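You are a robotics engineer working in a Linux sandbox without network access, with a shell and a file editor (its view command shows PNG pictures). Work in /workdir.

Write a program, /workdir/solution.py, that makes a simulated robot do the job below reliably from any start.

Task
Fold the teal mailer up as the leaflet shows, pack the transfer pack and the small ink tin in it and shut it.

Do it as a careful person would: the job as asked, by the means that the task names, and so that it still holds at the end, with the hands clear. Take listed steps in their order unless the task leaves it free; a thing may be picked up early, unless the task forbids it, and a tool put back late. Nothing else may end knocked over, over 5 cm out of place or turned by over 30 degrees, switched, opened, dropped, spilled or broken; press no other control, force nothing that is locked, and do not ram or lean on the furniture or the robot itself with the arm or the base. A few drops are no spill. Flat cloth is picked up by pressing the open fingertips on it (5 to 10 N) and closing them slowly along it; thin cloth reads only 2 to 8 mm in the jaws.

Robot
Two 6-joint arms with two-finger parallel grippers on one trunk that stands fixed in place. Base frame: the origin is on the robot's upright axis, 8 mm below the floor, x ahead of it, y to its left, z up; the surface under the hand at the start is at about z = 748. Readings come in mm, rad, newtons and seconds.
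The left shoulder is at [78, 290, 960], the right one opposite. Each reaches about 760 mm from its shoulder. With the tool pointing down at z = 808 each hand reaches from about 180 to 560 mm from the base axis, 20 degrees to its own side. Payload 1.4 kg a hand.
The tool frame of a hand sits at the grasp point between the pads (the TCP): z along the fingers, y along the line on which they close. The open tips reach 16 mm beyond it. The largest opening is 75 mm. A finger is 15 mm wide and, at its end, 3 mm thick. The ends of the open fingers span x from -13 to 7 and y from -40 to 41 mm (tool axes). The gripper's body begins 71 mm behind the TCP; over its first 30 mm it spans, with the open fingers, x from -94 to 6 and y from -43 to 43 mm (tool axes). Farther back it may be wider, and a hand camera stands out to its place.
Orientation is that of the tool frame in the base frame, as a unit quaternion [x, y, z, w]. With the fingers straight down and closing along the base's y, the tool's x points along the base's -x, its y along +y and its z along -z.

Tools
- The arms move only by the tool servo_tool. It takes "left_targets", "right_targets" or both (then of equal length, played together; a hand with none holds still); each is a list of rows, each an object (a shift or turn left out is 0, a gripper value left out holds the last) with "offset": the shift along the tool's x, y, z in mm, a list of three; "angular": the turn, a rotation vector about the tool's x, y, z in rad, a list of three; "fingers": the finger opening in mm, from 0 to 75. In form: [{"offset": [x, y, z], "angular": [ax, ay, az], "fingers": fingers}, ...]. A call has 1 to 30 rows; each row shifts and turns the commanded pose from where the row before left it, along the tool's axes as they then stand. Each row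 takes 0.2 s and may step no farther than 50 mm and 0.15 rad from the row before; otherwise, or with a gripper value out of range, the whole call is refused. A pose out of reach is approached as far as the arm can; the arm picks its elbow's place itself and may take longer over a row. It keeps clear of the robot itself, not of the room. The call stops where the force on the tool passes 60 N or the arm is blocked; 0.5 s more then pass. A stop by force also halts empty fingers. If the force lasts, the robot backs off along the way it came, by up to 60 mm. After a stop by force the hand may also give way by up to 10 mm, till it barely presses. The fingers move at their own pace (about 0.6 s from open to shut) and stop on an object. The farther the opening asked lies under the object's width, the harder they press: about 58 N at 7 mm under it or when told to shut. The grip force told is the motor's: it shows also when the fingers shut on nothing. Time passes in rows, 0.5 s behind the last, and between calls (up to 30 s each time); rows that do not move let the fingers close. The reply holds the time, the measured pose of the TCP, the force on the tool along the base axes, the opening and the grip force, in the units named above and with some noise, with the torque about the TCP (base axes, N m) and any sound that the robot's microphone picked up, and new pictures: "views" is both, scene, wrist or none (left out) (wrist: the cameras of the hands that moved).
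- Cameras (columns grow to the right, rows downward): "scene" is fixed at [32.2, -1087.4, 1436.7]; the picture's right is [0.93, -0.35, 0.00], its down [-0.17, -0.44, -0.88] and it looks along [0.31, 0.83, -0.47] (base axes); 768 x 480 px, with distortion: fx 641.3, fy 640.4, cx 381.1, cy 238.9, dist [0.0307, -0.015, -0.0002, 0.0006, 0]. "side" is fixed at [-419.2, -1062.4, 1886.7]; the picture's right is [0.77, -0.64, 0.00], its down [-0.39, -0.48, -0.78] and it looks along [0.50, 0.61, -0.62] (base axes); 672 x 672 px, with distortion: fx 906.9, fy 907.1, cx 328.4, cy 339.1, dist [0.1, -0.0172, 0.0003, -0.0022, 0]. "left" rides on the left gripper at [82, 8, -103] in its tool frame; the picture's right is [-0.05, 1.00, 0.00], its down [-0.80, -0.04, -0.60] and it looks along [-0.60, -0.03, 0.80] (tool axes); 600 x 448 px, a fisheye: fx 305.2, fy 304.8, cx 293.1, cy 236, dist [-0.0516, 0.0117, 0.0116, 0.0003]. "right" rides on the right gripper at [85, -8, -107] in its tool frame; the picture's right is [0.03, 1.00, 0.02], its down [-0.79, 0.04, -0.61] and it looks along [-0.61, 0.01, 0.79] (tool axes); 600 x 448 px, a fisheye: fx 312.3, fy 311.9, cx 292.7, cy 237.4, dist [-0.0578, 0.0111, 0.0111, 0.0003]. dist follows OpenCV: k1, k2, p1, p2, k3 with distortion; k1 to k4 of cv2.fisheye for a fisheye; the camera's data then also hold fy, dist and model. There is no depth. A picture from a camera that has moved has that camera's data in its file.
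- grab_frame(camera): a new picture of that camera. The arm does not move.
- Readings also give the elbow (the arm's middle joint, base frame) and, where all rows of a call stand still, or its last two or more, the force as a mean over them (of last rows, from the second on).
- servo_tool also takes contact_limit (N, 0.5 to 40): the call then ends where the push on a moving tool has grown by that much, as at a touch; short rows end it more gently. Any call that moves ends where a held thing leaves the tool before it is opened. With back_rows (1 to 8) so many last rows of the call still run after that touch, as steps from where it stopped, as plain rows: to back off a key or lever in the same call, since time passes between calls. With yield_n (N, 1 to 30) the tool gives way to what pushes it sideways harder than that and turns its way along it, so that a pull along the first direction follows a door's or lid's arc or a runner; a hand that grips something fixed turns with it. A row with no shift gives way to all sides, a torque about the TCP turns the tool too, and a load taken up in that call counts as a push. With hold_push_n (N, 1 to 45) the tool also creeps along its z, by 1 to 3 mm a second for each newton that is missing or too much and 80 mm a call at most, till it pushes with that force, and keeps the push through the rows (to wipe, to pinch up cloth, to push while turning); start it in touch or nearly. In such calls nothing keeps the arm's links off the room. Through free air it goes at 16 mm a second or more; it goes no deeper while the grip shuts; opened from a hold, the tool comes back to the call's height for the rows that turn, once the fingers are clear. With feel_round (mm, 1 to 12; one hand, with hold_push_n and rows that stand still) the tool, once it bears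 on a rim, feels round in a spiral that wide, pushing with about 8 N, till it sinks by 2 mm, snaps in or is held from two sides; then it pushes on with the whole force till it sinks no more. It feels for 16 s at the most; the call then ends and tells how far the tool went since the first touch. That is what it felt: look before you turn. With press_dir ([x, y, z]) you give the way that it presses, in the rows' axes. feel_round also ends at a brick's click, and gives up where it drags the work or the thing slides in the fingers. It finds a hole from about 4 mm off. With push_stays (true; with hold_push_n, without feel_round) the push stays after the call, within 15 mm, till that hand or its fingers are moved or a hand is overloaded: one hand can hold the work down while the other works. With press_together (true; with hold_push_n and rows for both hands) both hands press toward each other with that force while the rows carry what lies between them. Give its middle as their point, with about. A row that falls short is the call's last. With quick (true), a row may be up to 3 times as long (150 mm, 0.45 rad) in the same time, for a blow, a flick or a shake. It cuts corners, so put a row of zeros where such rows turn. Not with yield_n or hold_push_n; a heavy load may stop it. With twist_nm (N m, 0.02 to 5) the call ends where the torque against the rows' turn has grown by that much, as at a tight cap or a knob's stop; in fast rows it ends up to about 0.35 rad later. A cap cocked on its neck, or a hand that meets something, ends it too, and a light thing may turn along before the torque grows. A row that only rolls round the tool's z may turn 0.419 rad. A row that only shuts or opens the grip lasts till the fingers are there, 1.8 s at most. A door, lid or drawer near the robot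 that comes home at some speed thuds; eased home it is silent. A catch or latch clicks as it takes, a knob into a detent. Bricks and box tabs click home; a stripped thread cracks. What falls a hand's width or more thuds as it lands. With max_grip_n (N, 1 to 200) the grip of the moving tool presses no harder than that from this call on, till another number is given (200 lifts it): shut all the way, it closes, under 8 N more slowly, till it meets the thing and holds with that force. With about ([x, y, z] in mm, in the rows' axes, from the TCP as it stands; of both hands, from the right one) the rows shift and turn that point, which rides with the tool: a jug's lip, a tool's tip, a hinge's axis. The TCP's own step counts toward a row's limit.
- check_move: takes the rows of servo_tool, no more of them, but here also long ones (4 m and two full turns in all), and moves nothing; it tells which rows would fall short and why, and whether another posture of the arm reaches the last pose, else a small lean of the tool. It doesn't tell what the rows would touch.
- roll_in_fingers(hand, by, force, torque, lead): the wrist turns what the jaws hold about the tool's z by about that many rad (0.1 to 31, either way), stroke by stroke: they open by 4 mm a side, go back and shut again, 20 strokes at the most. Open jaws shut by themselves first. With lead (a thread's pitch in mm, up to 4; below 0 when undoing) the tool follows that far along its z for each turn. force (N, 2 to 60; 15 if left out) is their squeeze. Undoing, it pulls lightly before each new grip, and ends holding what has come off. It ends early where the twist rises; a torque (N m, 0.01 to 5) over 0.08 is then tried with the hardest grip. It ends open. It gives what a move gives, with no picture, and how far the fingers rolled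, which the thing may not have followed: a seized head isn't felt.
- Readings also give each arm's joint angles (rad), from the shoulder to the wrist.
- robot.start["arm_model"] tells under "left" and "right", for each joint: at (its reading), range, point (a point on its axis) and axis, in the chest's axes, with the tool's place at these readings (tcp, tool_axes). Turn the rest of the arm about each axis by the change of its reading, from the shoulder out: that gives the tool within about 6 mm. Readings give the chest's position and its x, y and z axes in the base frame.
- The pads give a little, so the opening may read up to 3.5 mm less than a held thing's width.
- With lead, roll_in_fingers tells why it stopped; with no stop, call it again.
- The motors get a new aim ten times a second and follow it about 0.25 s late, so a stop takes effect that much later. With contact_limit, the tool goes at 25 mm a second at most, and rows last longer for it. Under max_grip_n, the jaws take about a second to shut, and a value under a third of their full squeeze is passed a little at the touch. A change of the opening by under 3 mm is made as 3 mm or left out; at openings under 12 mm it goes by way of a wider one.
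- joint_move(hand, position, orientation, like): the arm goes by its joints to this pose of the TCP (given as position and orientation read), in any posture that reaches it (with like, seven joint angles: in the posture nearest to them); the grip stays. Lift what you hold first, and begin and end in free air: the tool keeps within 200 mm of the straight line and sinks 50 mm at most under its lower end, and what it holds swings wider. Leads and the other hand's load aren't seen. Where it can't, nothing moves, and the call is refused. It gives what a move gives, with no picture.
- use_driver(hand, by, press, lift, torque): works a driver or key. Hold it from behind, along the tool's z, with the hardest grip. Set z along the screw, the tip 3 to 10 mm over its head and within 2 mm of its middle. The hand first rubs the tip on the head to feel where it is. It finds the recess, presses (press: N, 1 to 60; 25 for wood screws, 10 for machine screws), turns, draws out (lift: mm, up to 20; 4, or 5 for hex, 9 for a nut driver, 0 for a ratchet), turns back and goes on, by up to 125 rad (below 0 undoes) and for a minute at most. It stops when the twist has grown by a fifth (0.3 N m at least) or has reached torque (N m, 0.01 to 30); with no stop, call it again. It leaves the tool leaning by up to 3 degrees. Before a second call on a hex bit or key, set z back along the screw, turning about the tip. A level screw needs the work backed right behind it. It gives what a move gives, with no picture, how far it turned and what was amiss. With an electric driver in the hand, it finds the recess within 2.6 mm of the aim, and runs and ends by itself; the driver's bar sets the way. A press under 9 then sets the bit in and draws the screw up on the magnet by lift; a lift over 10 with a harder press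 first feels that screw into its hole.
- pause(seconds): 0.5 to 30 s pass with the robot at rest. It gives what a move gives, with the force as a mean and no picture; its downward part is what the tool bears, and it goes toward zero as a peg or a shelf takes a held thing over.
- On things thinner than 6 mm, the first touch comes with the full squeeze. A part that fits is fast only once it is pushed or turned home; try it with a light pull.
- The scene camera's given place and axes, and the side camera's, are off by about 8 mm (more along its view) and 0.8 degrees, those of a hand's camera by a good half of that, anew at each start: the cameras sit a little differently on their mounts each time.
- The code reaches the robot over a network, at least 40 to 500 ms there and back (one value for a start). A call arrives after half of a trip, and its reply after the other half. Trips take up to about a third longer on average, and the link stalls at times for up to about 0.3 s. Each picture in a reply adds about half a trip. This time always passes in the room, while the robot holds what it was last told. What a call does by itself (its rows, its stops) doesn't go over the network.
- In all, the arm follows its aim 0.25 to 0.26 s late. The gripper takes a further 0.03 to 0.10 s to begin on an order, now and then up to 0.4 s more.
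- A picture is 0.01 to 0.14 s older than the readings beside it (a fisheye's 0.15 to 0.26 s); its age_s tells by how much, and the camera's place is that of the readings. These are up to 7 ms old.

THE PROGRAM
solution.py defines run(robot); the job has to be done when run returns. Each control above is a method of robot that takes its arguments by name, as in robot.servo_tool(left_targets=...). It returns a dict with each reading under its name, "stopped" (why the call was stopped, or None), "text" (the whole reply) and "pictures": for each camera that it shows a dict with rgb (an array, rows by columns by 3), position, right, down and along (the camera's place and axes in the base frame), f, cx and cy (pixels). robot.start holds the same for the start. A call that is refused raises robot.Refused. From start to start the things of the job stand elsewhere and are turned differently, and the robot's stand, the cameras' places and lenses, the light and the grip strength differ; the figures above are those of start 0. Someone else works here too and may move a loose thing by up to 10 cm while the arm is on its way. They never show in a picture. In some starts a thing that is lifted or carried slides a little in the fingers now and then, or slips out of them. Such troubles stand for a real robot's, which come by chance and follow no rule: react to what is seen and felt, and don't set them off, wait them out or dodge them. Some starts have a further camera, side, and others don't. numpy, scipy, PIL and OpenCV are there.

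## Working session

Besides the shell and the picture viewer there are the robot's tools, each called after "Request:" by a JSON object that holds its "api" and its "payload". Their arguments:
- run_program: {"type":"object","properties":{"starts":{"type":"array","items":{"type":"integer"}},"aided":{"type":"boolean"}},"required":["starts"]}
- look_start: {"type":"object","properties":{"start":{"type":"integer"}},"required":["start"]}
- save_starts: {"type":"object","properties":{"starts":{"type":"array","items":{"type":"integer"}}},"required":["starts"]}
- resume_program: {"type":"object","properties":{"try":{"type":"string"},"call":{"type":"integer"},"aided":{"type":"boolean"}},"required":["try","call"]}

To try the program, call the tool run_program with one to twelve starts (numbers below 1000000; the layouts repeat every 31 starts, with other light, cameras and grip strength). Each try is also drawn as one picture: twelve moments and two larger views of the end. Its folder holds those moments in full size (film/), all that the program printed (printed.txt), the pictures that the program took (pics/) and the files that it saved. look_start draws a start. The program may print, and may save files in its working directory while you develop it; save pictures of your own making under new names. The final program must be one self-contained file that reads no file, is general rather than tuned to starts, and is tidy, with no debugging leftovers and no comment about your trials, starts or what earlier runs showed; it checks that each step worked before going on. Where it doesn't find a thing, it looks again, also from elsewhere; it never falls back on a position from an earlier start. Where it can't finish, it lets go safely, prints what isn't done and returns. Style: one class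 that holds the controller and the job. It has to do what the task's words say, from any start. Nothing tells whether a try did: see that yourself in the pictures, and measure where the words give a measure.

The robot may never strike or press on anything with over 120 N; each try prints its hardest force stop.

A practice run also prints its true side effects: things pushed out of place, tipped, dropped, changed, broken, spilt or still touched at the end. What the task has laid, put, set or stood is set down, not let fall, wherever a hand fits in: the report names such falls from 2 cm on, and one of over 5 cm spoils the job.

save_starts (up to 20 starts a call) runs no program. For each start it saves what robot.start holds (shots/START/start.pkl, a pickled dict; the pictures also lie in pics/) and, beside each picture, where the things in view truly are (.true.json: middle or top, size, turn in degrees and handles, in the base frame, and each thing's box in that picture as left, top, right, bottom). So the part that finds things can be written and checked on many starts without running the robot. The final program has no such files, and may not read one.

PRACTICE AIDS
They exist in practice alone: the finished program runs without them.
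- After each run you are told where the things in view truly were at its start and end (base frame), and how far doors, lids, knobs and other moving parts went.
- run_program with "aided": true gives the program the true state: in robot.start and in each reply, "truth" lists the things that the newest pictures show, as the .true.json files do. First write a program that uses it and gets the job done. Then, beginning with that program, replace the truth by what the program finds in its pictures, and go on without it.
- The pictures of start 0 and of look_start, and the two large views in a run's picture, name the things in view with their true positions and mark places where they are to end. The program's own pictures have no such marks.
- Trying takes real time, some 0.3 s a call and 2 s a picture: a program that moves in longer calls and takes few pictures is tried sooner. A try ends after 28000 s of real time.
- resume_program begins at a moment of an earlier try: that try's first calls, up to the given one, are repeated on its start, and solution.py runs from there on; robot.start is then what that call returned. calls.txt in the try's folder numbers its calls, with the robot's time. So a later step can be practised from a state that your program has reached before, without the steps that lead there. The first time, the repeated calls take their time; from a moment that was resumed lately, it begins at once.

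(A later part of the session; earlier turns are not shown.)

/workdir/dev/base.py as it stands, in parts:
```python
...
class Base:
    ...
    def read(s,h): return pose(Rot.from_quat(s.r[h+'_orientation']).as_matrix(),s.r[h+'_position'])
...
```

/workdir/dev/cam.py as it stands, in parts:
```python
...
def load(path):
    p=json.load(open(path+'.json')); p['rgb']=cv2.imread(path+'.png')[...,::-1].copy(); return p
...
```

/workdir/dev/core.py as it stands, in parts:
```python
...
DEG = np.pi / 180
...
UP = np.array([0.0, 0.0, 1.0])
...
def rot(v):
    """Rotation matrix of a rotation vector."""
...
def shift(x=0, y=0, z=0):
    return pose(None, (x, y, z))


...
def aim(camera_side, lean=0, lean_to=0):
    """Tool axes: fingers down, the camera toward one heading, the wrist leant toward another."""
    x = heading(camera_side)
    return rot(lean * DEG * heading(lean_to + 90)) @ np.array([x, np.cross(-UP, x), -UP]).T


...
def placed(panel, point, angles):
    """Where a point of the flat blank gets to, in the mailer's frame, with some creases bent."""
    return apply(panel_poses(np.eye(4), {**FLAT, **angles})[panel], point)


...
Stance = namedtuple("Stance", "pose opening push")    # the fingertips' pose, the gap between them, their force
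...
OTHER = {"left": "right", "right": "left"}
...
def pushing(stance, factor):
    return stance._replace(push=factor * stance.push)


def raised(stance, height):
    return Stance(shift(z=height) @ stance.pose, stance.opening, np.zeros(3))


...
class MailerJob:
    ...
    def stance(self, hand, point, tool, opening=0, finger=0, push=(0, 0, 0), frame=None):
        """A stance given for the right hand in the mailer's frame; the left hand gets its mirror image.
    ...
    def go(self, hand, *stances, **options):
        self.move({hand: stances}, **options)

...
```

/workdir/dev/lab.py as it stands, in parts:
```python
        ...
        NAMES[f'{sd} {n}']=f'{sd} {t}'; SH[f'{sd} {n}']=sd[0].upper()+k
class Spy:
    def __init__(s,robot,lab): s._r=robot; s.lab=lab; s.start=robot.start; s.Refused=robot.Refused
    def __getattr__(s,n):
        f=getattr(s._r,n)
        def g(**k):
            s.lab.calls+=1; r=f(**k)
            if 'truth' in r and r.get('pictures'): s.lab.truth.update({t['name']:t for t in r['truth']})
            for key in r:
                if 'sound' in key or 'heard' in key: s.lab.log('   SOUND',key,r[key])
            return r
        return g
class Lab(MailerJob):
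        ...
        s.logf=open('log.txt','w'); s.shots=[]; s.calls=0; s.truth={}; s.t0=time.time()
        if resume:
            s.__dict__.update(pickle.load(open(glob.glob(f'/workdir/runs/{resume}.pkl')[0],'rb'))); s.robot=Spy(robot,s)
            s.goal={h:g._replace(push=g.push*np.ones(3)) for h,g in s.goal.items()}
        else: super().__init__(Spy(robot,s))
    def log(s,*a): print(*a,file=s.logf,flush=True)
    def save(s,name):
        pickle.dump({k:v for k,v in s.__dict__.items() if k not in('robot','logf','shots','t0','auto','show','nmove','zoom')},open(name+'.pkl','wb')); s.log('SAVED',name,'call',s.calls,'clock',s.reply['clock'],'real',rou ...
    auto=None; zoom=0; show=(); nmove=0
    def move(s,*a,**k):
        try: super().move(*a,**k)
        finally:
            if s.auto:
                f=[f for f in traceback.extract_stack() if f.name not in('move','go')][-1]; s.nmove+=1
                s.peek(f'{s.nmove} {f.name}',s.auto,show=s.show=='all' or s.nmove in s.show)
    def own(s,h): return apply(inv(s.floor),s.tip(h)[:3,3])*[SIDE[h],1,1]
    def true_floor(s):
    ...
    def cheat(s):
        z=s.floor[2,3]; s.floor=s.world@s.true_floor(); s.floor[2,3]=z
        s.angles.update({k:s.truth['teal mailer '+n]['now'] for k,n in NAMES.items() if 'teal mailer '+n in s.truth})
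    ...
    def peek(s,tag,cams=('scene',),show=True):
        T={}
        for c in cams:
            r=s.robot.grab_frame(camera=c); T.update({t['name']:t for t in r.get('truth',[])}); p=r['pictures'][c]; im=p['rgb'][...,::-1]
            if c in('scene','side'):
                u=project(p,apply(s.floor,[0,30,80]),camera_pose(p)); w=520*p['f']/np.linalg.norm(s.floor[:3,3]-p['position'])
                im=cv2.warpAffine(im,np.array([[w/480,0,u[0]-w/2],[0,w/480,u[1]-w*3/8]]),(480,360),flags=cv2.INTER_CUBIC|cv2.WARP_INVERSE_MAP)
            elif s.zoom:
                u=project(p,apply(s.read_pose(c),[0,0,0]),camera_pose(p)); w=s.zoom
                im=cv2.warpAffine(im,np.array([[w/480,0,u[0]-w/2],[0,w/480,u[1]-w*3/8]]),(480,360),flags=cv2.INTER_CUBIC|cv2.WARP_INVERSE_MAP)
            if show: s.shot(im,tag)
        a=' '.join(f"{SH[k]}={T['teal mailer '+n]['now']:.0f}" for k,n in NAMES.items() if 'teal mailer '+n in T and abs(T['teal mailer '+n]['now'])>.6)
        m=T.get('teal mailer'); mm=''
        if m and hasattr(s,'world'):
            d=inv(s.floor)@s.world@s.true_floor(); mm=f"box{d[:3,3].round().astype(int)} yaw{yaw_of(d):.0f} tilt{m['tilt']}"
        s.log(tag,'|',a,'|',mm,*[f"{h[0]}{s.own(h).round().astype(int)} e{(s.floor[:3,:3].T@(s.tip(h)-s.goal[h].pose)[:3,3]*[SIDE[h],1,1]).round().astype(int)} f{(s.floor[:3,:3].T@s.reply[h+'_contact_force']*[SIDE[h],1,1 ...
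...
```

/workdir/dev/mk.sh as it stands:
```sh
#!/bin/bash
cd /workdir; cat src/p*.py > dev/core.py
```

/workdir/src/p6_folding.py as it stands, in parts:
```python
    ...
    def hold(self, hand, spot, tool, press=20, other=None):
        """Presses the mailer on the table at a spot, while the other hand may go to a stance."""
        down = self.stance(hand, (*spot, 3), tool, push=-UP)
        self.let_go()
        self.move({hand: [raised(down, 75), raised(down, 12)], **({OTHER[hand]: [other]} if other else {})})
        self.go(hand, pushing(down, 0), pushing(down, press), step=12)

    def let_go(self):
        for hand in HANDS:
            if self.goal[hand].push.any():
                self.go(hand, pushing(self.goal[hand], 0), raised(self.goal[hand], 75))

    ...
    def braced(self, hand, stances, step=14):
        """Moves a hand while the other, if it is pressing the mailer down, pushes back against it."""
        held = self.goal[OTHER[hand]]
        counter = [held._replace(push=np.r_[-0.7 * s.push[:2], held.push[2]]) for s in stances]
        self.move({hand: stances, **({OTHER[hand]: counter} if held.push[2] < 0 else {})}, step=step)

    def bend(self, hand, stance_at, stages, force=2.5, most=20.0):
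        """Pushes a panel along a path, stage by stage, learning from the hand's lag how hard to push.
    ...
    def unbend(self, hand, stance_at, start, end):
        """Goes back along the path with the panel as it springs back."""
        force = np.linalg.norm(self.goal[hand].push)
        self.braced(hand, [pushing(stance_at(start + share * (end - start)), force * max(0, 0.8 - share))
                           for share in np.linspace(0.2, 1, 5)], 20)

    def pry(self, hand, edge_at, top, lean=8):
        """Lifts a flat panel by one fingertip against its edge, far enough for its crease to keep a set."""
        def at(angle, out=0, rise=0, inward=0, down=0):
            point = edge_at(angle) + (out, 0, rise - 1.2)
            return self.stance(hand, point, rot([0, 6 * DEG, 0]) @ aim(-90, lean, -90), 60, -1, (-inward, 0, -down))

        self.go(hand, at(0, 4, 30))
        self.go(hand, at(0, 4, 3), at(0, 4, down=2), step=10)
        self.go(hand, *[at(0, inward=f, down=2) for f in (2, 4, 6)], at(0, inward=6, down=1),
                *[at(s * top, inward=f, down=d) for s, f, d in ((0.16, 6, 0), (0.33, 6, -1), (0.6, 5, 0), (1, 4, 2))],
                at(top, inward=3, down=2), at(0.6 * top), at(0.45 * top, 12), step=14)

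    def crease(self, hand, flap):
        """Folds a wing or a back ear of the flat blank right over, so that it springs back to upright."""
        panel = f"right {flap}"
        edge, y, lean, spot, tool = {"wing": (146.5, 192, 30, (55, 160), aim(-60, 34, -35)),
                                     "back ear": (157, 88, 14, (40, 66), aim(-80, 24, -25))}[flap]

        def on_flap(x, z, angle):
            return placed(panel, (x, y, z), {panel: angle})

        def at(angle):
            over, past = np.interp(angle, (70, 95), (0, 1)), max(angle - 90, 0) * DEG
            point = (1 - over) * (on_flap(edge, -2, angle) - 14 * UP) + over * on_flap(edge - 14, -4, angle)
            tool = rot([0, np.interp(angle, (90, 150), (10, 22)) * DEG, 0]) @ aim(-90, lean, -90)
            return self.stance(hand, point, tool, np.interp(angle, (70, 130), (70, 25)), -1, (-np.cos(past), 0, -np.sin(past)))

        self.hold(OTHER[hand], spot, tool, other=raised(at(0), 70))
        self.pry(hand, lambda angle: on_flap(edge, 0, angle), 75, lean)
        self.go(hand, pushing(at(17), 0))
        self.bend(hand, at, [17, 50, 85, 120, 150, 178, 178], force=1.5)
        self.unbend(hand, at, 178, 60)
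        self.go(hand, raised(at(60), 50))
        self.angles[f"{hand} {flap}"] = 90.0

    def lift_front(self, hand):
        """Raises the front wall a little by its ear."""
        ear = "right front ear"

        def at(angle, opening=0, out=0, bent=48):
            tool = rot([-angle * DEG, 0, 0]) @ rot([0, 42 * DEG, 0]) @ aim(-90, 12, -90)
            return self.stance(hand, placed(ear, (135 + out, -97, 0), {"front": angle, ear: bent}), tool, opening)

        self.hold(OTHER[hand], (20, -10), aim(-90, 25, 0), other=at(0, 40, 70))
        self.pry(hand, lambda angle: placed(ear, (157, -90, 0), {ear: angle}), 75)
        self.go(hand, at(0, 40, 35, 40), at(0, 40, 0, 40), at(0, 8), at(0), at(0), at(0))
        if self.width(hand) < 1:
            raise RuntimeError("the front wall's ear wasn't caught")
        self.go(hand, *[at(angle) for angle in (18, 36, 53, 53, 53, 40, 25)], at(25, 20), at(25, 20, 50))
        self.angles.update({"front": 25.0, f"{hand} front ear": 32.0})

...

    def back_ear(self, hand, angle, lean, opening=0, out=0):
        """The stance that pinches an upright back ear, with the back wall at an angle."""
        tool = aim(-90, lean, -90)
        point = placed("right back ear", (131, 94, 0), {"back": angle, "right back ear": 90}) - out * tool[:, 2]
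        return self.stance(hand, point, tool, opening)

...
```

```bash
cd /workdir && sed -i 's/s\/ w0\/\/g;/s\/ w0\/\/g; s\/ [A-Za-z]+=-?1\\b\/\/g;/' L && ./L
```

```text
/workdir/runs/042_start8
1 let_go | F=90 Lfe=-41 Lw=93 Rfe=-41 | box[0 2 1] yaw1 l[35 23 77] e[0 -2 -1] f[0 1 -2] r[21 -55 121] e[-1 -1 0] f[1 0 -1] w70
2 hold | F=90 Lfe=-41 Lw=93 Rfe=-41 | box[0 2 1] yaw1 l[51 26 16] e[-1 1 1] f[0 0 0] r[130 -90 91] e[-1 0 -2] f[1 -2 0] w40
3 hold | F=90 Lfe=-41 Lw=93 Rfe=-41 | box[0 2 0] yaw1 l[52 21 -2] e[0 -4 -5] f[-1 3 18] r[130 -90 91] e[-1 0 -2] f[2 -1 0] w40
4 turn_ear | F=89 Lfe=-41 Lw=93 Rfe=-42 | box[-1 0 0] l[52 20 -2] e[0 -5 -5] f[1 2 18] r[133 -92 31] e[3 -3 -2] f[2 0 3] w2
5 turn_ear | F=88 Lfe=-41 Lw=93 Rfe=42 | box[-1 0 0] yaw-1 l[52 19 -2] e[0 -6 -5] f[0 1 18] r[131 -33 33] e[1 2 -2] f[0 1 -2] w2
6 turn_ear | F=88 Lfe=-41 Lw=93 Rfe=6 | box[-1 -1 0] yaw-1 l[52 19 -2] e[0 -6 -5] f[1 1 19] r[141 -49 92] e[2 1 -2] f[0 0 -2] w20
7 let_go | F=88 Lfe=-41 Lw=93 Rfe=6 | box[-1 -1 1] yaw-1 l[52 24 80] e[0 -1 2] f[0 0 -2] r[141 -49 92] e[2 1 -2] f[0 0 -1] w20
8 hold | F=88 Lfe=-41 Lw=93 Rfe=6 | box[-1 -1 1] yaw-1 l[52 23 15] e[0 -2 0] f[-1 0 1] r[138 -49 94] e[-1 0 -1] f[-1 2 0] w41
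9 hold | F=88 Lfe=-41 Lw=93 Rfe=6 | box[-1 -1 0] yaw-1 l[53 20 -2] e[1 -5 -5] f[2 1 21] r[138 -49 94] e[-1 0 -1] f[-2 2 -1] w41
10 turn_ear | F=88 Lfe=-41 Lw=93 Rfe=17 | box[-1 -1 1] yaw-1 l[53 20 -2] e[1 -5 -5] f[1 1 20] r[138 -52 29] e[-1 -2 -5] f[0 0 0] w2
11 turn_ear | F=88 Lfe=-41 Lw=93 Rfe=161 | box[-1 -1 0] yaw-1 l[53 20 -2] e[1 -5 -5] f[1 1 19] r[58 -49 30] e[-3 1 -4] f[-2 1 0] w2
12 turn_ear | F=88 Lfe=-41 Rfe=86 | box[-1 -1 0] yaw-1 l[53 20 -2] e[1 -5 -5] f[1 1 19] r[102 -20 93] e[-2 1 -2] f[1 0 -2] w20
t | F=88 Lfe=-41 Rfe=86 | box[-1 -1 0] yaw-1 l[53 20 -2] e[1 -5 -5] f[1 1 19] r[102 -20 93] e[-2 1 -2] f[1 0 -2] w20
t | F=88 Lfe=85 Rfe=86 | box[-1 1 0] l[104 -22 94] e[1 0 -1] f[-2 -1 -1] w20 r[53 23 -1] e[1 -2 -4] f[3 0 20]
ear | F=88 Lbe=94 Lfe=85 Lw=93 Rfe=86 Rw=95 | box[0 0 1] l[98 88 89] e[2 0 -2] f[0 -2 -2] w70 r[41 64 -1] e[1 -2 -4] f[3 0 22]
ear | F=88 Lbe=94 Lfe=85 Lw=93 Rbe=93 Rfe=86 Rw=95 | box[0 0 1] l[41 63 -3] e[1 -3 -6] f[1 0 20] r[95 87 88] e[0 -1 -2] f[0 -1 -1] w70
SAVED e call 222 clock 361.8 real 162
13 let_go | F=88 Lbe=94 Lfe=85 Lw=93 Rbe=93 Rfe=86 Rw=95 | box[0 0 0] l[40 67 79] e[0 1 1] f[0 0 -2] r[95 87 88] e[0 -1 -2] f[1 -1 -1] w70
14 raise_back | Lbe=94 Lfe=85 Lw=93 Rbe=93 Rfe=86 Rw=95 | box[0 0 0] l[100 61 116] e[0 1 0] f[0 -1 -1] w50 r[99 91 100] e[-1 1 -1] f[1 -2 0] w50
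15 raise_back | Lbe=94 Lfe=85 Rbe=90 Rfe=86 Rw=95 | box[0 1 1] yaw-1 l[101 61 114] e[1 1 -1] f[-1 0 -1] w50 r[101 91 27] e[1 -3 -5] f[1 -3 1] w2
16 raise_back | B=45 Lbe=94 Lfe=85 Lw=93 Rbe=90 Rfe=86 Rw=95 | box[1 -2 0] yaw-1 l[101 61 114] e[1 1 -1] f[-1 2 0] w50 r[101 59 39] e[1 -3 -6] f[-1 2 2] w2
17 raise_back | B=45 lid=-8 Lbe=94 Lfe=85 Lw=79 Rbe=90 Rfe=86 Rw=95 | box[1 -2 0] yaw-1 l[97 79 56] e[-3 17 11] f[1 0 3] w3 r[101 59 39] e[1 -3 -6] f[0 1 1] w2
18 raise_back | B=43 lid=-8 Lbe=94 Lfe=85 Lw=79 Rbe=89 Rfe=86 Rw=95 | box[0 -12 0] yaw-1 l[98 72 55] e[-2 11 10] f[0 2 3] w3 r[100 35 117] e[0 0 -3] f[2 -4 0] w40
19 raise_back | B=92 F=88 lid=-7 tuck=-6 Lbe=91 Lfe=85 Lw=75 Rbe=89 Rfe=86 Rw=95 | box[8 22 0] yaw3 l[93 44 51] e[-7 16 20] f[1 0 16] w2 r[98 32 117] e[-2 -2 -3] f[1 -4 1] w40
SAVED b call 236 clock 382.1 real 197
```

View /workdir/v/m.png

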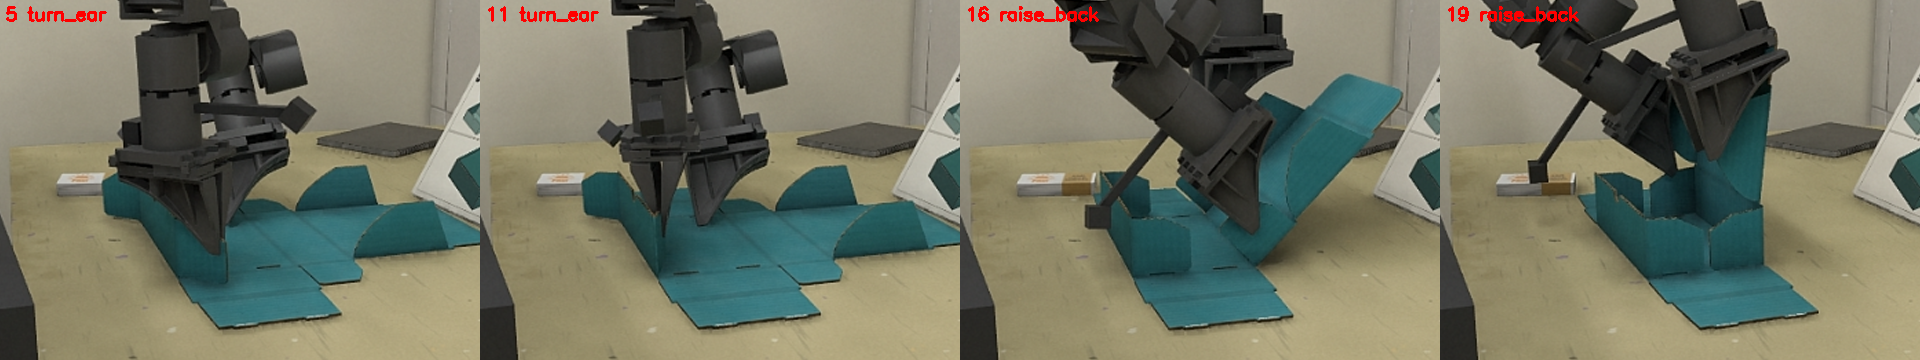

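```bash
cd /workdir && python3 - <<'E'
t=open('src/p6_folding.py').read()
t=t[:t.index("    def back_ear(")]
a=t.index("    def crease("); b=t.index("    def lift_front(")
t=t[:a]+'''    def turn_over(self, hand, on_flap, top, lean, grab=6):
        """Lifts a flap at the blank's side and pushes it inward. on_flap(back from its edge, z, angle) is a point on it."""
        def at(angle):
            over, past = np.interp(angle, (70, 95), (0, 1)), max(angle - 90, 0) * DEG
            point = (1 - over) * (on_flap(0, -2, angle) - 14 * UP) + over * on_flap(14, -4, angle)
            tool = rot([0, np.interp(angle, (90, 150), (10, 22)) * DEG, 0]) @ aim(-90, lean, -90)
            return self.stance(hand, point, tool, np.interp(angle, (70, 130), (70, 25)), -1, (-np.cos(past), 0, -np.sin(past)))

        self.pry(hand, lambda angle: on_flap(0, 0, angle), 75, lean, grab)
        self.go(hand, pushing(at(17), 0))
        self.bend(hand, at, [a for a in (17, 50, 85, 120, 150, 177) if a < top] + [top], force=1.5)
        self.unbend(hand, at, top, top / 3)
        self.go(hand, raised(at(top / 3), 50))

    def crease(self, hand, flap):
        """Folds a wing or a back ear of the flat blank right over, so that it springs back to upright."""
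        panel = f"right {flap}"
        edge, y, lean, spot, tool = {"wing": (146.5, 192, 30, (55, 160), aim(-60, 34, -35)),
                                     "back ear": (157, 88, 14, (40, 66), aim(-80, 24, -25))}[flap]
        self.hold(OTHER[hand], spot, tool, other=self.stance(hand, (edge, y, 75), aim(-90, lean, -90), 60, -1))
        self.turn_over(hand, lambda back, z, angle: placed(panel, (edge - back, y, z), {panel: angle}), 178, lean)
        self.angles[f"{hand} {flap}"] = 90.0

'''+t[b:]
t=t.replace("top, lean=8):","top, lean=8, grab=6):").replace("(-inward, 0, -down))","(-inward * grab / 6, 0, -down))")
t+='''    def back_ear(self, hand, angle, lean, opening=0, out=0, press=0):
        """The stance that pinches an upright back ear, with the back wall at an angle."""
        tool = aim(-90, lean, -90)
        point = placed("right back ear", (134, 90, 0), {"back": angle, "right back ear": 90}) - out * tool[:, 2]
        return self.stance(hand, point, tool, opening, push=-press * UP)

    def raise_back(self, hand):
        """Raises the back wall by its ears, hand over hand. The given hand is left holding it upright."""
        def on_lid(angle):
            return self.stance(hand, placed("lid", (35, 195, 3), {"back": half, "lid": angle}), aim(-60, 34, -45))

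        first, half = OTHER[hand], 46
        self.let_go()
        self.move({first: [self.back_ear(first, 0, 3, 50, 70)], hand: [on_lid(25)]})
        self.go(first, *[self.back_ear(first, 0, 3, opening) for opening in (50, 8, 0, 0, 0)])
        self.go(first, *[self.back_ear(first, a, 3 + a, press=2) for a in np.linspace(0, half, 4)])
        self.angles.update(back=half, lid=-22.0)
        self.go(hand, *[on_lid(angle) for angle in (0, -25, -52, -52, -25, 5)], step=14)
        self.go(hand, self.back_ear(hand, half, 3, 50, 70), *[self.back_ear(hand, half, 3, opening) for opening in (50, 8, 0, 0, 0)])
        self.go(first, *[self.back_ear(first, half, 3 + half, opening) for opening in (0, 40)], self.back_ear(first, half, 20, 40, 80))
        self.go(first, self.stance(first, (220, 0, 100), aim(-90, 20, -90), 60))
        self.go(hand, *[self.back_ear(hand, a, 3 + a - half, press=a / 8 - 2) for a in np.linspace(half, 94, 5)])
        self.angles["back"] = 92.0

    def lift_side(self, hand):
        def on_flap(back, z, angle):
            return placed("right inner", (234 - back, 8, z), {"right outer": angle / 2, "right top": angle / 4, "right inner": angle / 4})

        self.turn_over(hand, on_flap, 140, 25, grab=4.5)

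    def roll_side(self, hand):
        """Rolls a side wall over the ears with the open fingers astride it, and squeezes it till its tabs click."""
        def at(x, z, lean, opening, inward=0, down=0):
            tool = rot([0, lean * DEG, 0]) @ aim(-90, 30, -90)
            return self.stance(hand, (x, (30 - z) / 3, z), tool, opening, -1, (-inward, 0, -down))

        self.go(hand, at(270, 100, 40, 50), at(270, 22, 40, 50))
        self.braced(hand, [at(215, 28, 40, 50), at(170, 50, 40, 50, 1.5)], 20)
        self.braced(hand, [at(130, 50, 40, 50, 3, 1)])
        self.braced(hand, [at(106, 46, 40, 50, 5, 3)])
        self.braced(hand, [at(106, 42, 20, 45, 4, 5)], 8)
        self.braced(hand, [at(106, 32, 0, 36, 2, 6)], 8)
        self.braced(hand, [at(106, 22, 0, 20, 2, 5)], 8)
        self.braced(hand, [at(101, 16, 0, 0, 1, 4)] * 4, 8)
        self.go(hand, at(115, 16, 0, 30), at(115, 100, 0, 30))
'''
open('src/p6_folding.py','w').write(t)
E
cat > solution.py <<'E'
import sys; sys.path.insert(0,'/workdir/dev')
from lab import *
def run(robot):
    s=Lab(robot,'042*/e'); S=s.stance; R,L='right','left'
    s.auto=('scene',); s.show=(9,12,17,21,22,23,24,25,26,27,28); s.quiet=('front','left front ear','left wing','right wing','left back ear')
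    s.raise_back(L); s.save('b')
    s.lift_side(R); s.save('l'); s.roll_side(R); s.save('r')
E
python3 - <<'E'
t=open('/workdir/dev/lab.py').read()
t=t.replace("""if 'teal mailer '+n in T and abs(T['teal mailer '+n]['now'])>.6)""","""if 'teal mailer '+n in T and abs(T['teal mailer '+n]['now']-s.last.get(k,0))>1.6 and not s.last.update({k:T['teal mailer '+n]['now']}))""").replace("auto=None; zoom","last={}; auto=None; zoom")
open('/workdir/dev/lab.py','w').write(t)
E
python3 dev/dry.py
```

```text
raise_back>let_go:710 card 2 left rail left back ear
raise_back:847 card -23 left rail left wing
raise_back:848 card 6 left rail left wing
raise_back:851 card 6 left rail left wing
roll_side>braced:722 card 2 right rail right wing
roll_side>braced:722 card -4 right rail right wing
roll_side>braced:722 card -10 right rail right wing
roll_side:874 card -10 right rail right wing
dry ok
```

```bash
cd /workdir && sed -i 's/(35, 195, 3)/(10, 195, 3)/; s/aim(-60, 34, -45)/aim(-70, 34, -65)/; s/@ aim(-90, 30, -90)/@ aim(-90, 38, -90)/; s/(x, (30 - z) \/ 3, z)/(x, (16 - z) \/ 3, z)/' src/p6_folding.py && python3 dev/dry.py
```

```text
raise_back>let_go:710 card 2 left rail left back ear
raise_back:844 arms 13 right wrist rail
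raise_back:845 arms 4 right wrist rail
raise_back:848 card 6 left rail left wing
raise_back:851 card 6 left rail left wing
roll_side>braced:722 card 4 right rail right wing
roll_side:874 card 4 right rail right wing
dry ok
```

```bash
cd /workdir && sed -i 's/(10, 195, 3)/(22, 200, 3)/; s/aim(-70, 34, -65)/aim(-85, 36, -70)/' src/p6_folding.py && sed -i 's/hand: \[on_lid(25)\]/hand: [self.back_ear(hand, half, 25, 0, 90)]/' src/p6_folding.py && python3 dev/dry.py
```

```text
raise_back>let_go:710 card 2 left rail left back ear
raise_back:847 card -5 left rail left wing
raise_back:848 card 6 left rail left wing
raise_back:851 card 6 left rail left wing
roll_side>braced:722 card 4 right rail right wing
roll_side:874 card 4 right rail right wing
dry ok
```

Request:
{"api": "resume_program", "payload": {"try": "042_start8", "call": 222, "aided": true}}

```text
start 8: the program ran to its end; ended at 427 s after 56 calls; force stops 0; side effects: order box left front ear is still touched; order box left back ear is still touched; picture: runs/043_start8/film.png
truly, at the start (base frame, mm): teal mailer middle [378.0, -43.0, 740.0], turned -82.0 degrees; transfer pack middle [332.0, 269.0, 748.0], turned -17.0 degrees; teal mailer inside top [382.0, -43.0, 742.0], turned -82.0 degrees; small ink tin middle [333.0, -390.0, 749.0], turned 147.0 degrees; teal mailer left wall top middle [356.0, 125.0, 740.0], turned to 0.0 degrees (shut 90.0, open 0.0); teal mailer left outer wall middle [361.0, 90.0, 740.0], turned to 0.0 degrees (shut 90.0, open 0.0); teal mailer left inner wall middle [352.0, 159.0, 740.0], turned to 0.0 degrees (shut 90.0, open 0.0); teal mailer left front ear middle [271.0, 71.0, 740.0], turned to -0.0 degrees (shut 90.0, open 0.0); teal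 mailer right front ear middle [304.0, -182.0, 740.0], turned to -0.0 degrees (shut 90.0, open 0.0); teal mailer left back ear middle [453.0, 95.0, 740.0], turned to 0.0 degrees (shut 90.0, open 0.0); teal mailer front wall middle [286.0, -56.0, 740.0], turned to 0.0 degrees (shut 90.0, open 0.0); teal mailer right outer wall middle [396.0, -177.0, 740.0], turned to 0.0 degrees (shut 90.0, open 0.0); teal mailer right wall top middle [401.0, -212.0, 740.0], turned to 0.0 degrees (shut 90.0, open 0.0); teal mailer right inner wall middle [405.0, -246.0, 740.0], turned to 0.0 degrees (shut 90.0, open 0.0); teal mailer back wall middle [471.0, -31.0, 740.0], turned to -0.0 degrees (shut 90.0, open 0.0); teal mailer right back ear middle [486.0, -158.0, 740.0], turned to 0.0 degrees (shut 90.0, open 0.0)
truly, at the end (base frame, mm): teal mailer middle [410.0, -6.0, 743.0], turned -94.0 degrees; transfer pack middle [329.0, 272.0, 748.0], turned -17.0 degrees; teal mailer inside top [414.0, -6.0, 744.0], turned -94.0 degrees; small ink tin middle [333.0, -390.0, 749.0], turned 147.0 degrees; teal mailer left back ear middle [450.0, 93.0, 775.0], turned to 88.8 degrees (shut 90.0, open 0.0); teal mailer left front ear middle [380.0, 100.0, 773.0], turned to 83.4 degrees (shut 90.0, open 0.0); teal mailer left outer wall middle [419.0, 129.0, 743.0], turned to 0.7 degrees (shut 90.0, open 0.0); teal mailer right wall top middle [401.0, -105.0, 806.0], turned to 79.2 degrees (shut 90.0, open 0.0); teal mailer right front ear middle [368.0, -103.0, 773.0], turned to 89.5 degrees (shut 90.0, open 0.0); teal mailer left wall top middle [421.0, 164.0, 744.0], turned to 0.1 degrees (shut 90.0, open 0.0); teal mailer right inner wall middle [403.0, -102.0, 776.0], turned to 100.0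 degrees (shut 90.0, open 0.0); teal mailer right outer wall middle [402.0, -109.0, 775.0], turned to 89.6 degrees (shut 90.0, open 0.0); teal mailer right lid wing middle [460.0, -102.0, 873.0], turned to 86.1 degrees (shut 90.0, open 0.0); teal mailer left lid wing middle [472.0, 85.0, 873.0], turned to 83.3 degrees (shut 90.0, open 0.0); teal mailer right back ear middle [437.0, -108.0, 775.0], turned to 89.5 degrees (shut 90.0, open 0.0); teal mailer left inner wall middle [423.0, 198.0, 744.0], turned to 0.0 degrees (shut 90.0, open 0.0)
truly, parts that move: teal mailer left wall top turns from 90 (shut) to 0 (open) degrees: 0 at the start, 0 to 0.1 on the way, 0.1 at the end; teal mailer left outer wall turns from 90 (shut) to 0 (open) degrees: 0 at the start, 0 to 0.9 on the way, 0.7 at the end; teal mailer left inner wall turns from 90 (shut) to 0 (open) degrees: 0 at the start, 0 to 0 on the way, 0 at the end; teal mailer left front ear turns from 90 (shut) to 0 (open) degrees: -0 at the start, -41.1 to 160.7 on the way, 83.4 at the end; teal mailer right front ear turns from 90 (shut) to 0 (open) degrees: -0 at the start, -41.7 to 160.9 on the way, 89.5 at the end; teal mailer left back ear turns from 90 (shut) to 0 (open) degrees: 0 at the start, 0 to 172 on the way, 88.8 at the end; teal mailer front wall turns from 90 (shut) to 0 (open) degrees: 0 at the start, 0 to 90.1 on the way, 88.1 at the end; teal mailer right outer wall turns from 90 (shut) to 0 (open) degrees: 0 at the start, 0 to 90.4 on the way, 89.6 at the end
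```

```bash
cd /workdir && ./L
```

```text
/workdir/runs/043_start8
1 let_go | F=88 Lbe=94 Lfe=85 Lw=93 Rbe=93 Rfe=86 Rw=95 | box[0 0 0] l[41 67 79] e[1 1 1] f[0 0 -1] r[95 87 88] e[-1 -1 -2] f[0 0 0] w70
2 raise_back | | box[0 0 0] l[102 20 125] e[2 1 -1] f[-1 2 0] r[99 87 102] e[-1 0 -2] f[-2 4 1] w50
3 raise_back | Rbe=90 | box[0 1 0] l[102 19 125] e[2 1 -1] f[0 2 1] r[100 90 31] e[0 0 -3] f[0 -1 0] w2
4 raise_back | B=46 | box[0 0 1] yaw-1 l[102 19 125] e[2 1 -1] f[-1 1 0] r[100 56 41] e[0 -1 -3] f[1 1 1] w2
5 raise_back | lid=-19 | box[-1 1 0] yaw-2 l[24 151 104] e[2 1 -2] f[-2 8 -1] r[100 55 41] e[0 -1 -3] f[0 1 1] w2
6 raise_back | Lbe=91 Lw=83 | box[-1 1 1] yaw-2 l[101 56 41] e[1 -1 -3] f[1 -5 0] w2 r[100 55 41] e[0 -1 -3] f[-1 2 0] w2
7 raise_back | | box[-1 0 1] yaw-2 l[101 55 42] e[1 -2 -3] f[1 -4 0] w2 r[99 28 117] e[-1 -1 -2] f[1 -3 -1] w40
8 raise_back | | box[-1 0 1] yaw-1 l[101 55 42] e[1 -2 -3] f[1 -4 1] w2 r[221 1 100] e[1 1 0] f[-2 3 0] w60
9 raise_back | B=89 | box[-1 0 4] yaw-2 tilt4 l[100 23 28] e[0 -2 2] f[1 -2 22] w2 r[221 0 100] e[1 0 0] f[0 1 0] w60
SAVED b call 240 clock 390.8 real 49
10 pry | | box[-1 0 4] yaw-2 tilt4 l[100 23 28] e[0 -2 2] f[1 -3 20] w2 r[206 8 30] e[-3 0 -2] f[-1 0 2] w60
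11 pry | | box[-1 0 4] yaw-2 tilt4 l[100 24 28] e[0 -2 2] f[1 -2 18] w2 r[208 7 4] e[-1 -1 2] f[1 -4 11] w60
12 pry | Ro=7 Rt=13 | box[-1 1 4] yaw-1 tilt4 l[101 24 28] e[1 -2 2] f[2 -3 19] w2 r[203 8 55] e[0 0 -2] f[-1 0 2] w60
13 turn_over | | box[-1 1 4] yaw-1 tilt4 l[100 24 28] e[1 -2 2] f[2 -3 18] w2 r[196 6 16] e[0 -2 -3] f[-1 0 2] w70
14 braced | Ro=19 Rt=21 Ri=5 | box[-1 1 5] yaw-1 tilt4 l[100 24 28] e[0 -2 2] f[1 -2 18] w2 r[173 4 63] e[1 -4 -5] f[1 -1 -4] w70
15 braced | Ro=36 Rt=33 Ri=12 | box[-1 2 5] yaw-1 tilt4 l[100 24 28] e[0 -2 2] f[1 -3 18] w2 r[134 2 97] e[3 -6 -3] f[2 -2 -1] w58
16 braced | Ro=56 Rt=53 Ri=14 | box[-1 2 4] yaw-1 tilt4 l[99 24 28] e[0 -1 2] f[3 -3 20] w2 r[96 1 107] e[-3 -7 -2] f[1 -1 3] w33
17 braced | Ro=59 Rt=71 Rw=124 | box[-1 2 4] yaw-1 tilt4 l[100 24 28] e[0 -1 2] f[3 -2 20] w2 r[83 2 96] e[5 -6 -7] f[4 -2 4] w25
18 braced | Ro=27 Rt=34 | box[-1 2 4] yaw-1 tilt4 l[102 24 28] e[2 -1 2] f[1 -1 18] w2 r[176 8 61] e[0 0 -3] f[-1 0 2] w70
19 turn_over | Rw=95 | box[-1 2 4] yaw-1 tilt4 l[102 25 28] e[2 -1 2] f[1 -2 19] w2 r[175 9 113] e[0 1 -1] f[0 0 -1] w70
SAVED l call 260 clock 409.6 real 88
20 roll_side | | box[-1 2 4] yaw-1 tilt4 l[102 25 28] e[2 0 2] f[0 -4 18] w2 r[251 -4 33] e[0 -2 -5] f[1 -2 2] w50
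21 braced | Ro=57 Rt=49 Ri=3 | box[-1 2 4] yaw-1 tilt3 l[100 24 28] e[0 -1 2] f[2 -3 19] w2 r[151 -9 67] e[0 2 1] f[1 -1 0] w50
22 braced | Rfe=89 Ro=87 Rt=47 Rw=153 | box[-1 2 4] yaw-1 tilt3 l[99 24 28] e[-1 -1 2] f[3 -2 18] w2 r[107 -9 70] e[-4 2 4] f[2 -1 3] w50
23 braced | Ro=90 Rt=71 Ri=9 Rw=97 | box[-1 2 4] yaw-1 tilt3 l[99 25 29] e[-1 -1 2] f[4 -1 15] w2 r[85 -10 60] e[-2 0 -2] f[5 -3 3] w50
24 braced | Rt=99 Ri=11 Rw=95 | box[-1 2 4] yaw-1 tilt3 l[99 25 28] e[-1 -1 2] f[3 -3 15] w2 r[82 -10 48] e[-3 -1 -2] f[3 -2 4] w45
25 braced | Ri=50 | box[-1 2 4] yaw-1 tilt3 l[100 25 28] e[0 0 1] f[1 -2 17] w2 r[85 -9 24] e[-3 -3 -8] f[0 0 3] w36
26 braced | Rt=86 Ri=78 | box[-1 2 4] yaw-1 tilt3 l[100 25 27] e[1 0 1] f[1 0 17] w2 r[92 -6 22] e[-4 -4 0] f[2 -3 11] w22
27 braced | Lbe=89 Lfe=83 Rt=74 Ri=107 | box[-3 4 3] tilt2 l[102 26 27] e[3 0 0] f[2 -1 17] w2 r[98 -3 21] e[-3 -3 5] f[0 -2 11] w8
28 roll_side | Rt=79 Ri=100 Rw=86 | box[-2 4 3] tilt2 l[102 26 26] e[3 0 0] f[1 -1 16] w2 r[101 -27 98] e[1 1 -2] f[-1 1 -1] w30
SAVED r call 278 clock 426.8 real 127
```

View /workdir/v/m.png

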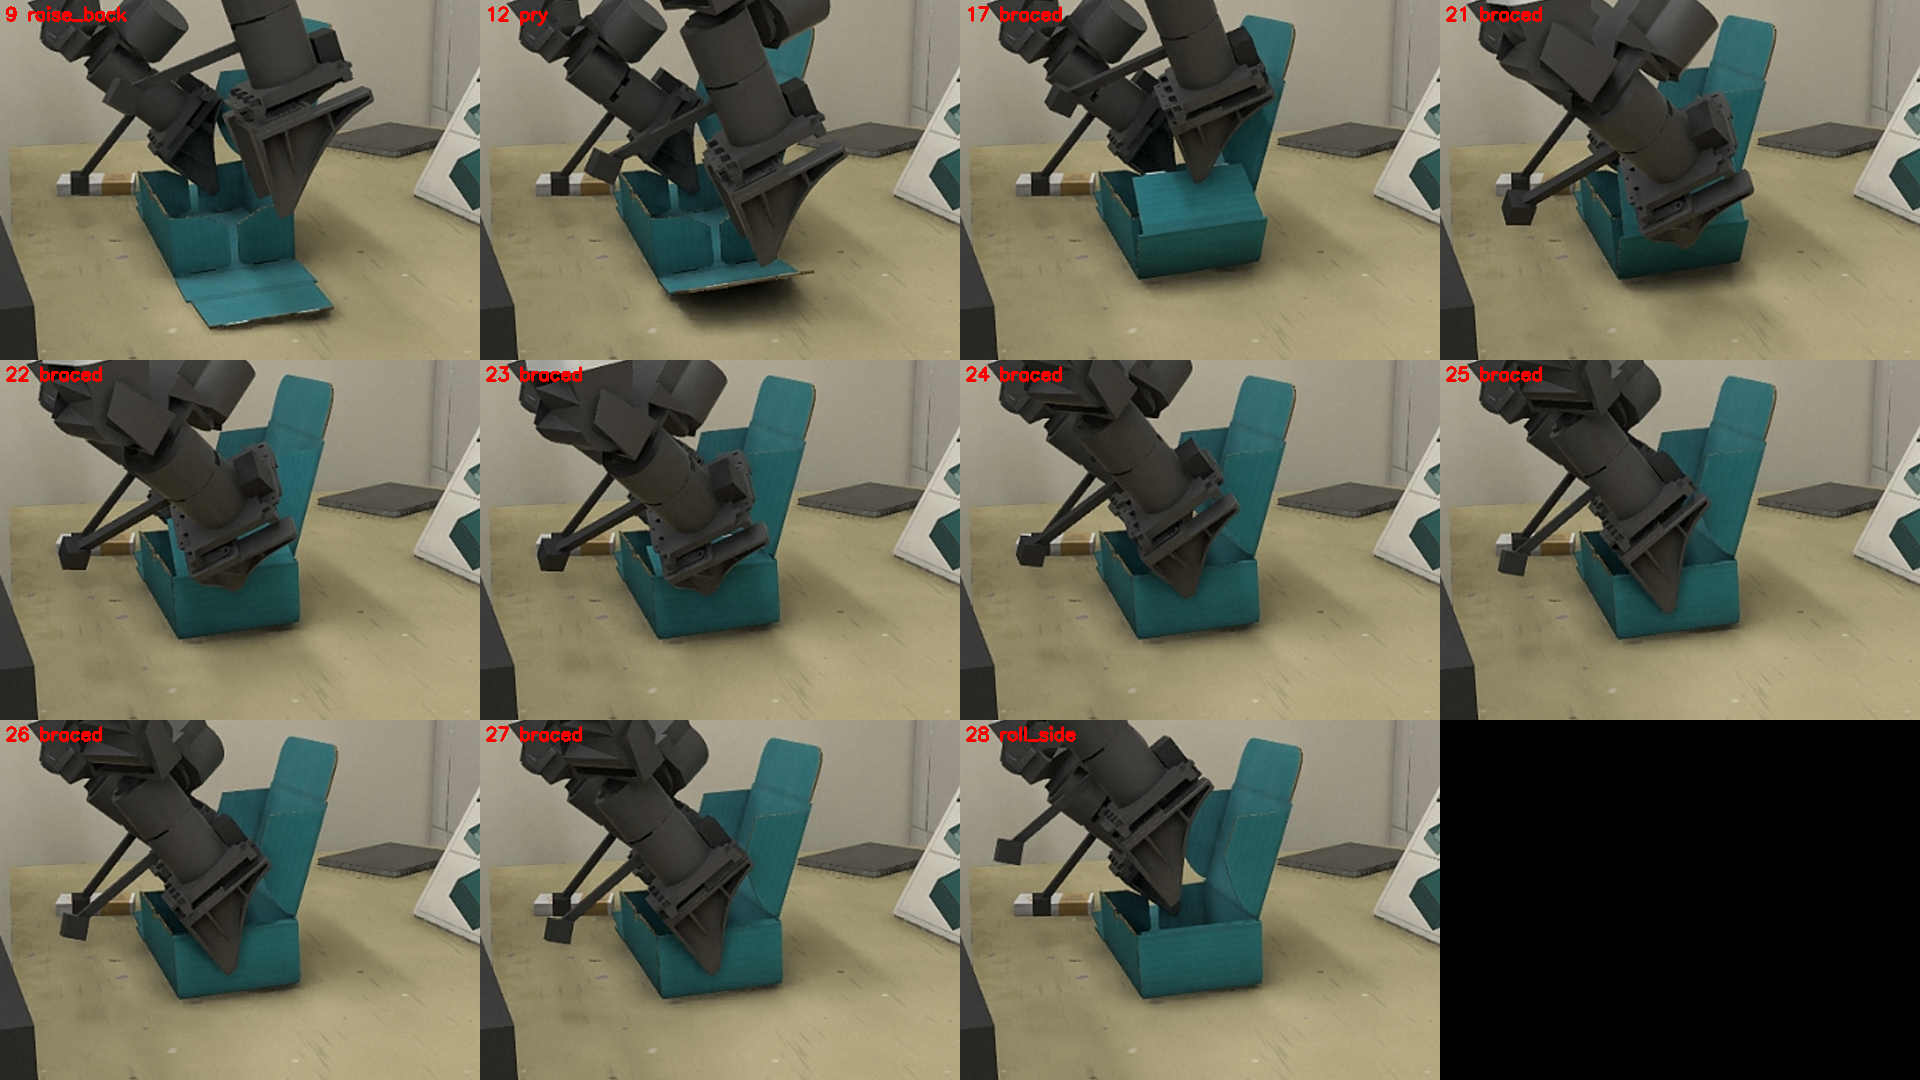

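```bash
cd /workdir && python3 - <<'E'
t=open('src/p6_folding.py').read()
a=t.index("    def raise_back("); b=t.index("    def lift_side(")
t=t[:a]+'''    def lay_lid_back(self, hand, start, end):
        """Bends the lid back on the held back wall, which takes the wings out of the hands' way."""
        def at(angle, force=0):
            tilt = (self.angles["back"] + angle) * DEG
            point = placed("lid", (15, 205, 3), {"back": self.angles["back"], "lid": angle})
            return self.stance(hand, point, aim(-85, 38, -70), push=(0, force * np.sin(tilt), -force * np.cos(tilt)))

        clear = self.stance(hand, (50, 30, 135), aim(-85, 38, -70))
        self.go(hand, clear, at(start + 10))
        self.go(hand, at(start - 25, 2.5), at(end, 3.5), at(end, 3.5), at(end / 2), step=14)
        self.angles["lid"] = end / 2
        self.go(hand, clear)

    def raise_back(self, hand):
        """Raises the back wall by its ears, hand over hand. The given hand is left holding it upright."""
        first, half = OTHER[hand], 44
        self.let_go()
        self.move({first: [self.back_ear(first, 0, 3, 50, 70)], hand: [self.back_ear(hand, half, 25, 0, 90)]})
        self.go(first, *[self.back_ear(first, 0, 3, opening) for opening in (50, 8, 0, 0, 0)])
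        self.go(first, *[self.back_ear(first, a, 3 + a, press=2) for a in np.linspace(0, half, 4)])
        self.angles["back"] = half
        self.lay_lid_back(hand, 0, -56)
        self.go(hand, self.back_ear(hand, half, 3, 50, 70), *[self.back_ear(hand, half, 3, opening) for opening in (50, 8, 0, 0, 0)])
        self.go(first, *[self.back_ear(first, half, 3 + half, opening) for opening in (0, 40)], self.back_ear(first, half, 35, 40, 100))
        self.go(hand, *[self.back_ear(hand, a, 3 + a - half, press=a / 8 - 2) for a in np.linspace(half, 91, 5)])
        self.angles["back"] = 90.0
        self.lay_lid_back(first, -25, -75)

'''+t[b:]
t=t[:t.index("        self.braced(hand, [at(215")]+'''        self.braced(hand, [at(215, 28, 40, 50), at(170, 50, 40, 50, 1.5), at(130, 50, 40, 50, 3, 1), at(106, 46, 40, 50, 5, 3)])
        self.braced(hand, [at(106, 42, 20, 45, 4, 5), at(106, 34, 0, 36, 2, 5), at(106, 22, 0, 20, 1, 4)], 8)
        self.braced(hand, [at(100, 18, 0, 0, 0, 4)] * 4, 8)
        self.angles.update({f"{hand} {part}": 90.0 for part in ("outer", "top", "inner")})

    def withdraw(self, hand, opening=30, by=90):
        """Opens the fingers and draws them back along their length."""
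        eased = pushing(self.goal[hand], 0)
        self.go(hand, eased, eased._replace(opening=opening), Stance(eased.pose @ shift(-0.15 * by, 0, -by), opening, eased.push))

    # ---------------------------------------------------------- shutting

    def on_wing(self, hand, lid, lean, opening=0, out=0, press=0):
        tool = aim(-90, lean, -90)
        point = placed("right wing", (124, 200, 0), {"back": 90, "lid": lid, "right wing": 90}) - out * tool[:, 2]
        return self.stance(hand, point, tool, opening, push=-press * UP)

    def astride(self, hand, lid, gap, depth, lean, opening, inward=0, down=0):
        """Open fingers over the tuck flap's crease: the far tip's gap to the lid and its depth from the crease."""
        turn = rot([lid * DEG, 0, 0])
        point = placed("lid", (-10, 244.2 - depth, -2 - gap), {"back": 90, "lid": lid})
        return self.stance(hand, point, turn @ rot([-lean * DEG, 0, 0]) @ aim(0, 38, 0), opening, -1, turn @ (0, -inward, -down))
'''
open('src/p6_folding.py','w').write(t)
t=open('dev/lab.py').read()
t=t.replace("""                if 'sound' in key or 'heard' in key: s.lab.log('   SOUND',key,r[key])""","""                if key not in KEYS: s.lab.log('   KEY',key,r[key])""").replace("class Spy:","KEYS=set(pickle.load(open('/workdir/shots/8/start.pkl','rb')))|{'truth','stopped','text','pictures'}\nclass Spy:")
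open('dev/lab.py','w').write(t)
E
cat > solution.py <<'E'
import sys; sys.path.insert(0,'/workdir/dev')
from lab import *
def run(robot):
    s=Lab(robot,'042*/e'); S=s.stance; R,L='right','left'
    s.raise_back(L); s.peek('b')
    s.lift_side(R); s.peek('l',show=False); s.roll_side(R); s.peek('r',show=False)
    s.withdraw(L); s.go(L,S(L,(215,0,100),aim(-90,25,-90),60)); s.peek('w',show=False)
    s.lift_side(L); s.peek('l',show=False); s.roll_side(L); s.peek('r',show=False)
    s.withdraw(L); s.withdraw(R); s.peek('open',('scene',L,R)); s.cheat(); s.save('o')
    if hasattr(s,'dry'):
        l=-38; A=lambda *a:s.astride(L,30,*a)
        s.go(R,s.on_wing(R,l,12,50,60),*[s.on_wing(R,l,12,o) for o in(50,8,0,0,0)])
        s.go(R,*[s.on_wing(R,a,12+a-l,press=4) for a in np.linspace(l,30,6)]); s.angles['lid']=30
        s.go(L,A(55,-45,35,50)); s.go(L,A(50,-10,35,50)); s.go(L,A(1,18,35,50)); s.go(L,A(1,35,0,20))
        s.go(L,s.astride(L,75,0,28,38,37))
E
python3 dev/dry.py
```

```text
raise_back>let_go:710 card 2 left rail left back ear
raise_back>lay_lid_back:845 card -14 left rail tuck
raise_back>lay_lid_back:845 card -25 right rail tuck
:14 card -9 left rail tuck
:14 card -2 left rail tuck
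:14 arms 10 left rail rail
:15 arms 6 left rail rail
:15 card -18 left rail tuck
dry ok
```

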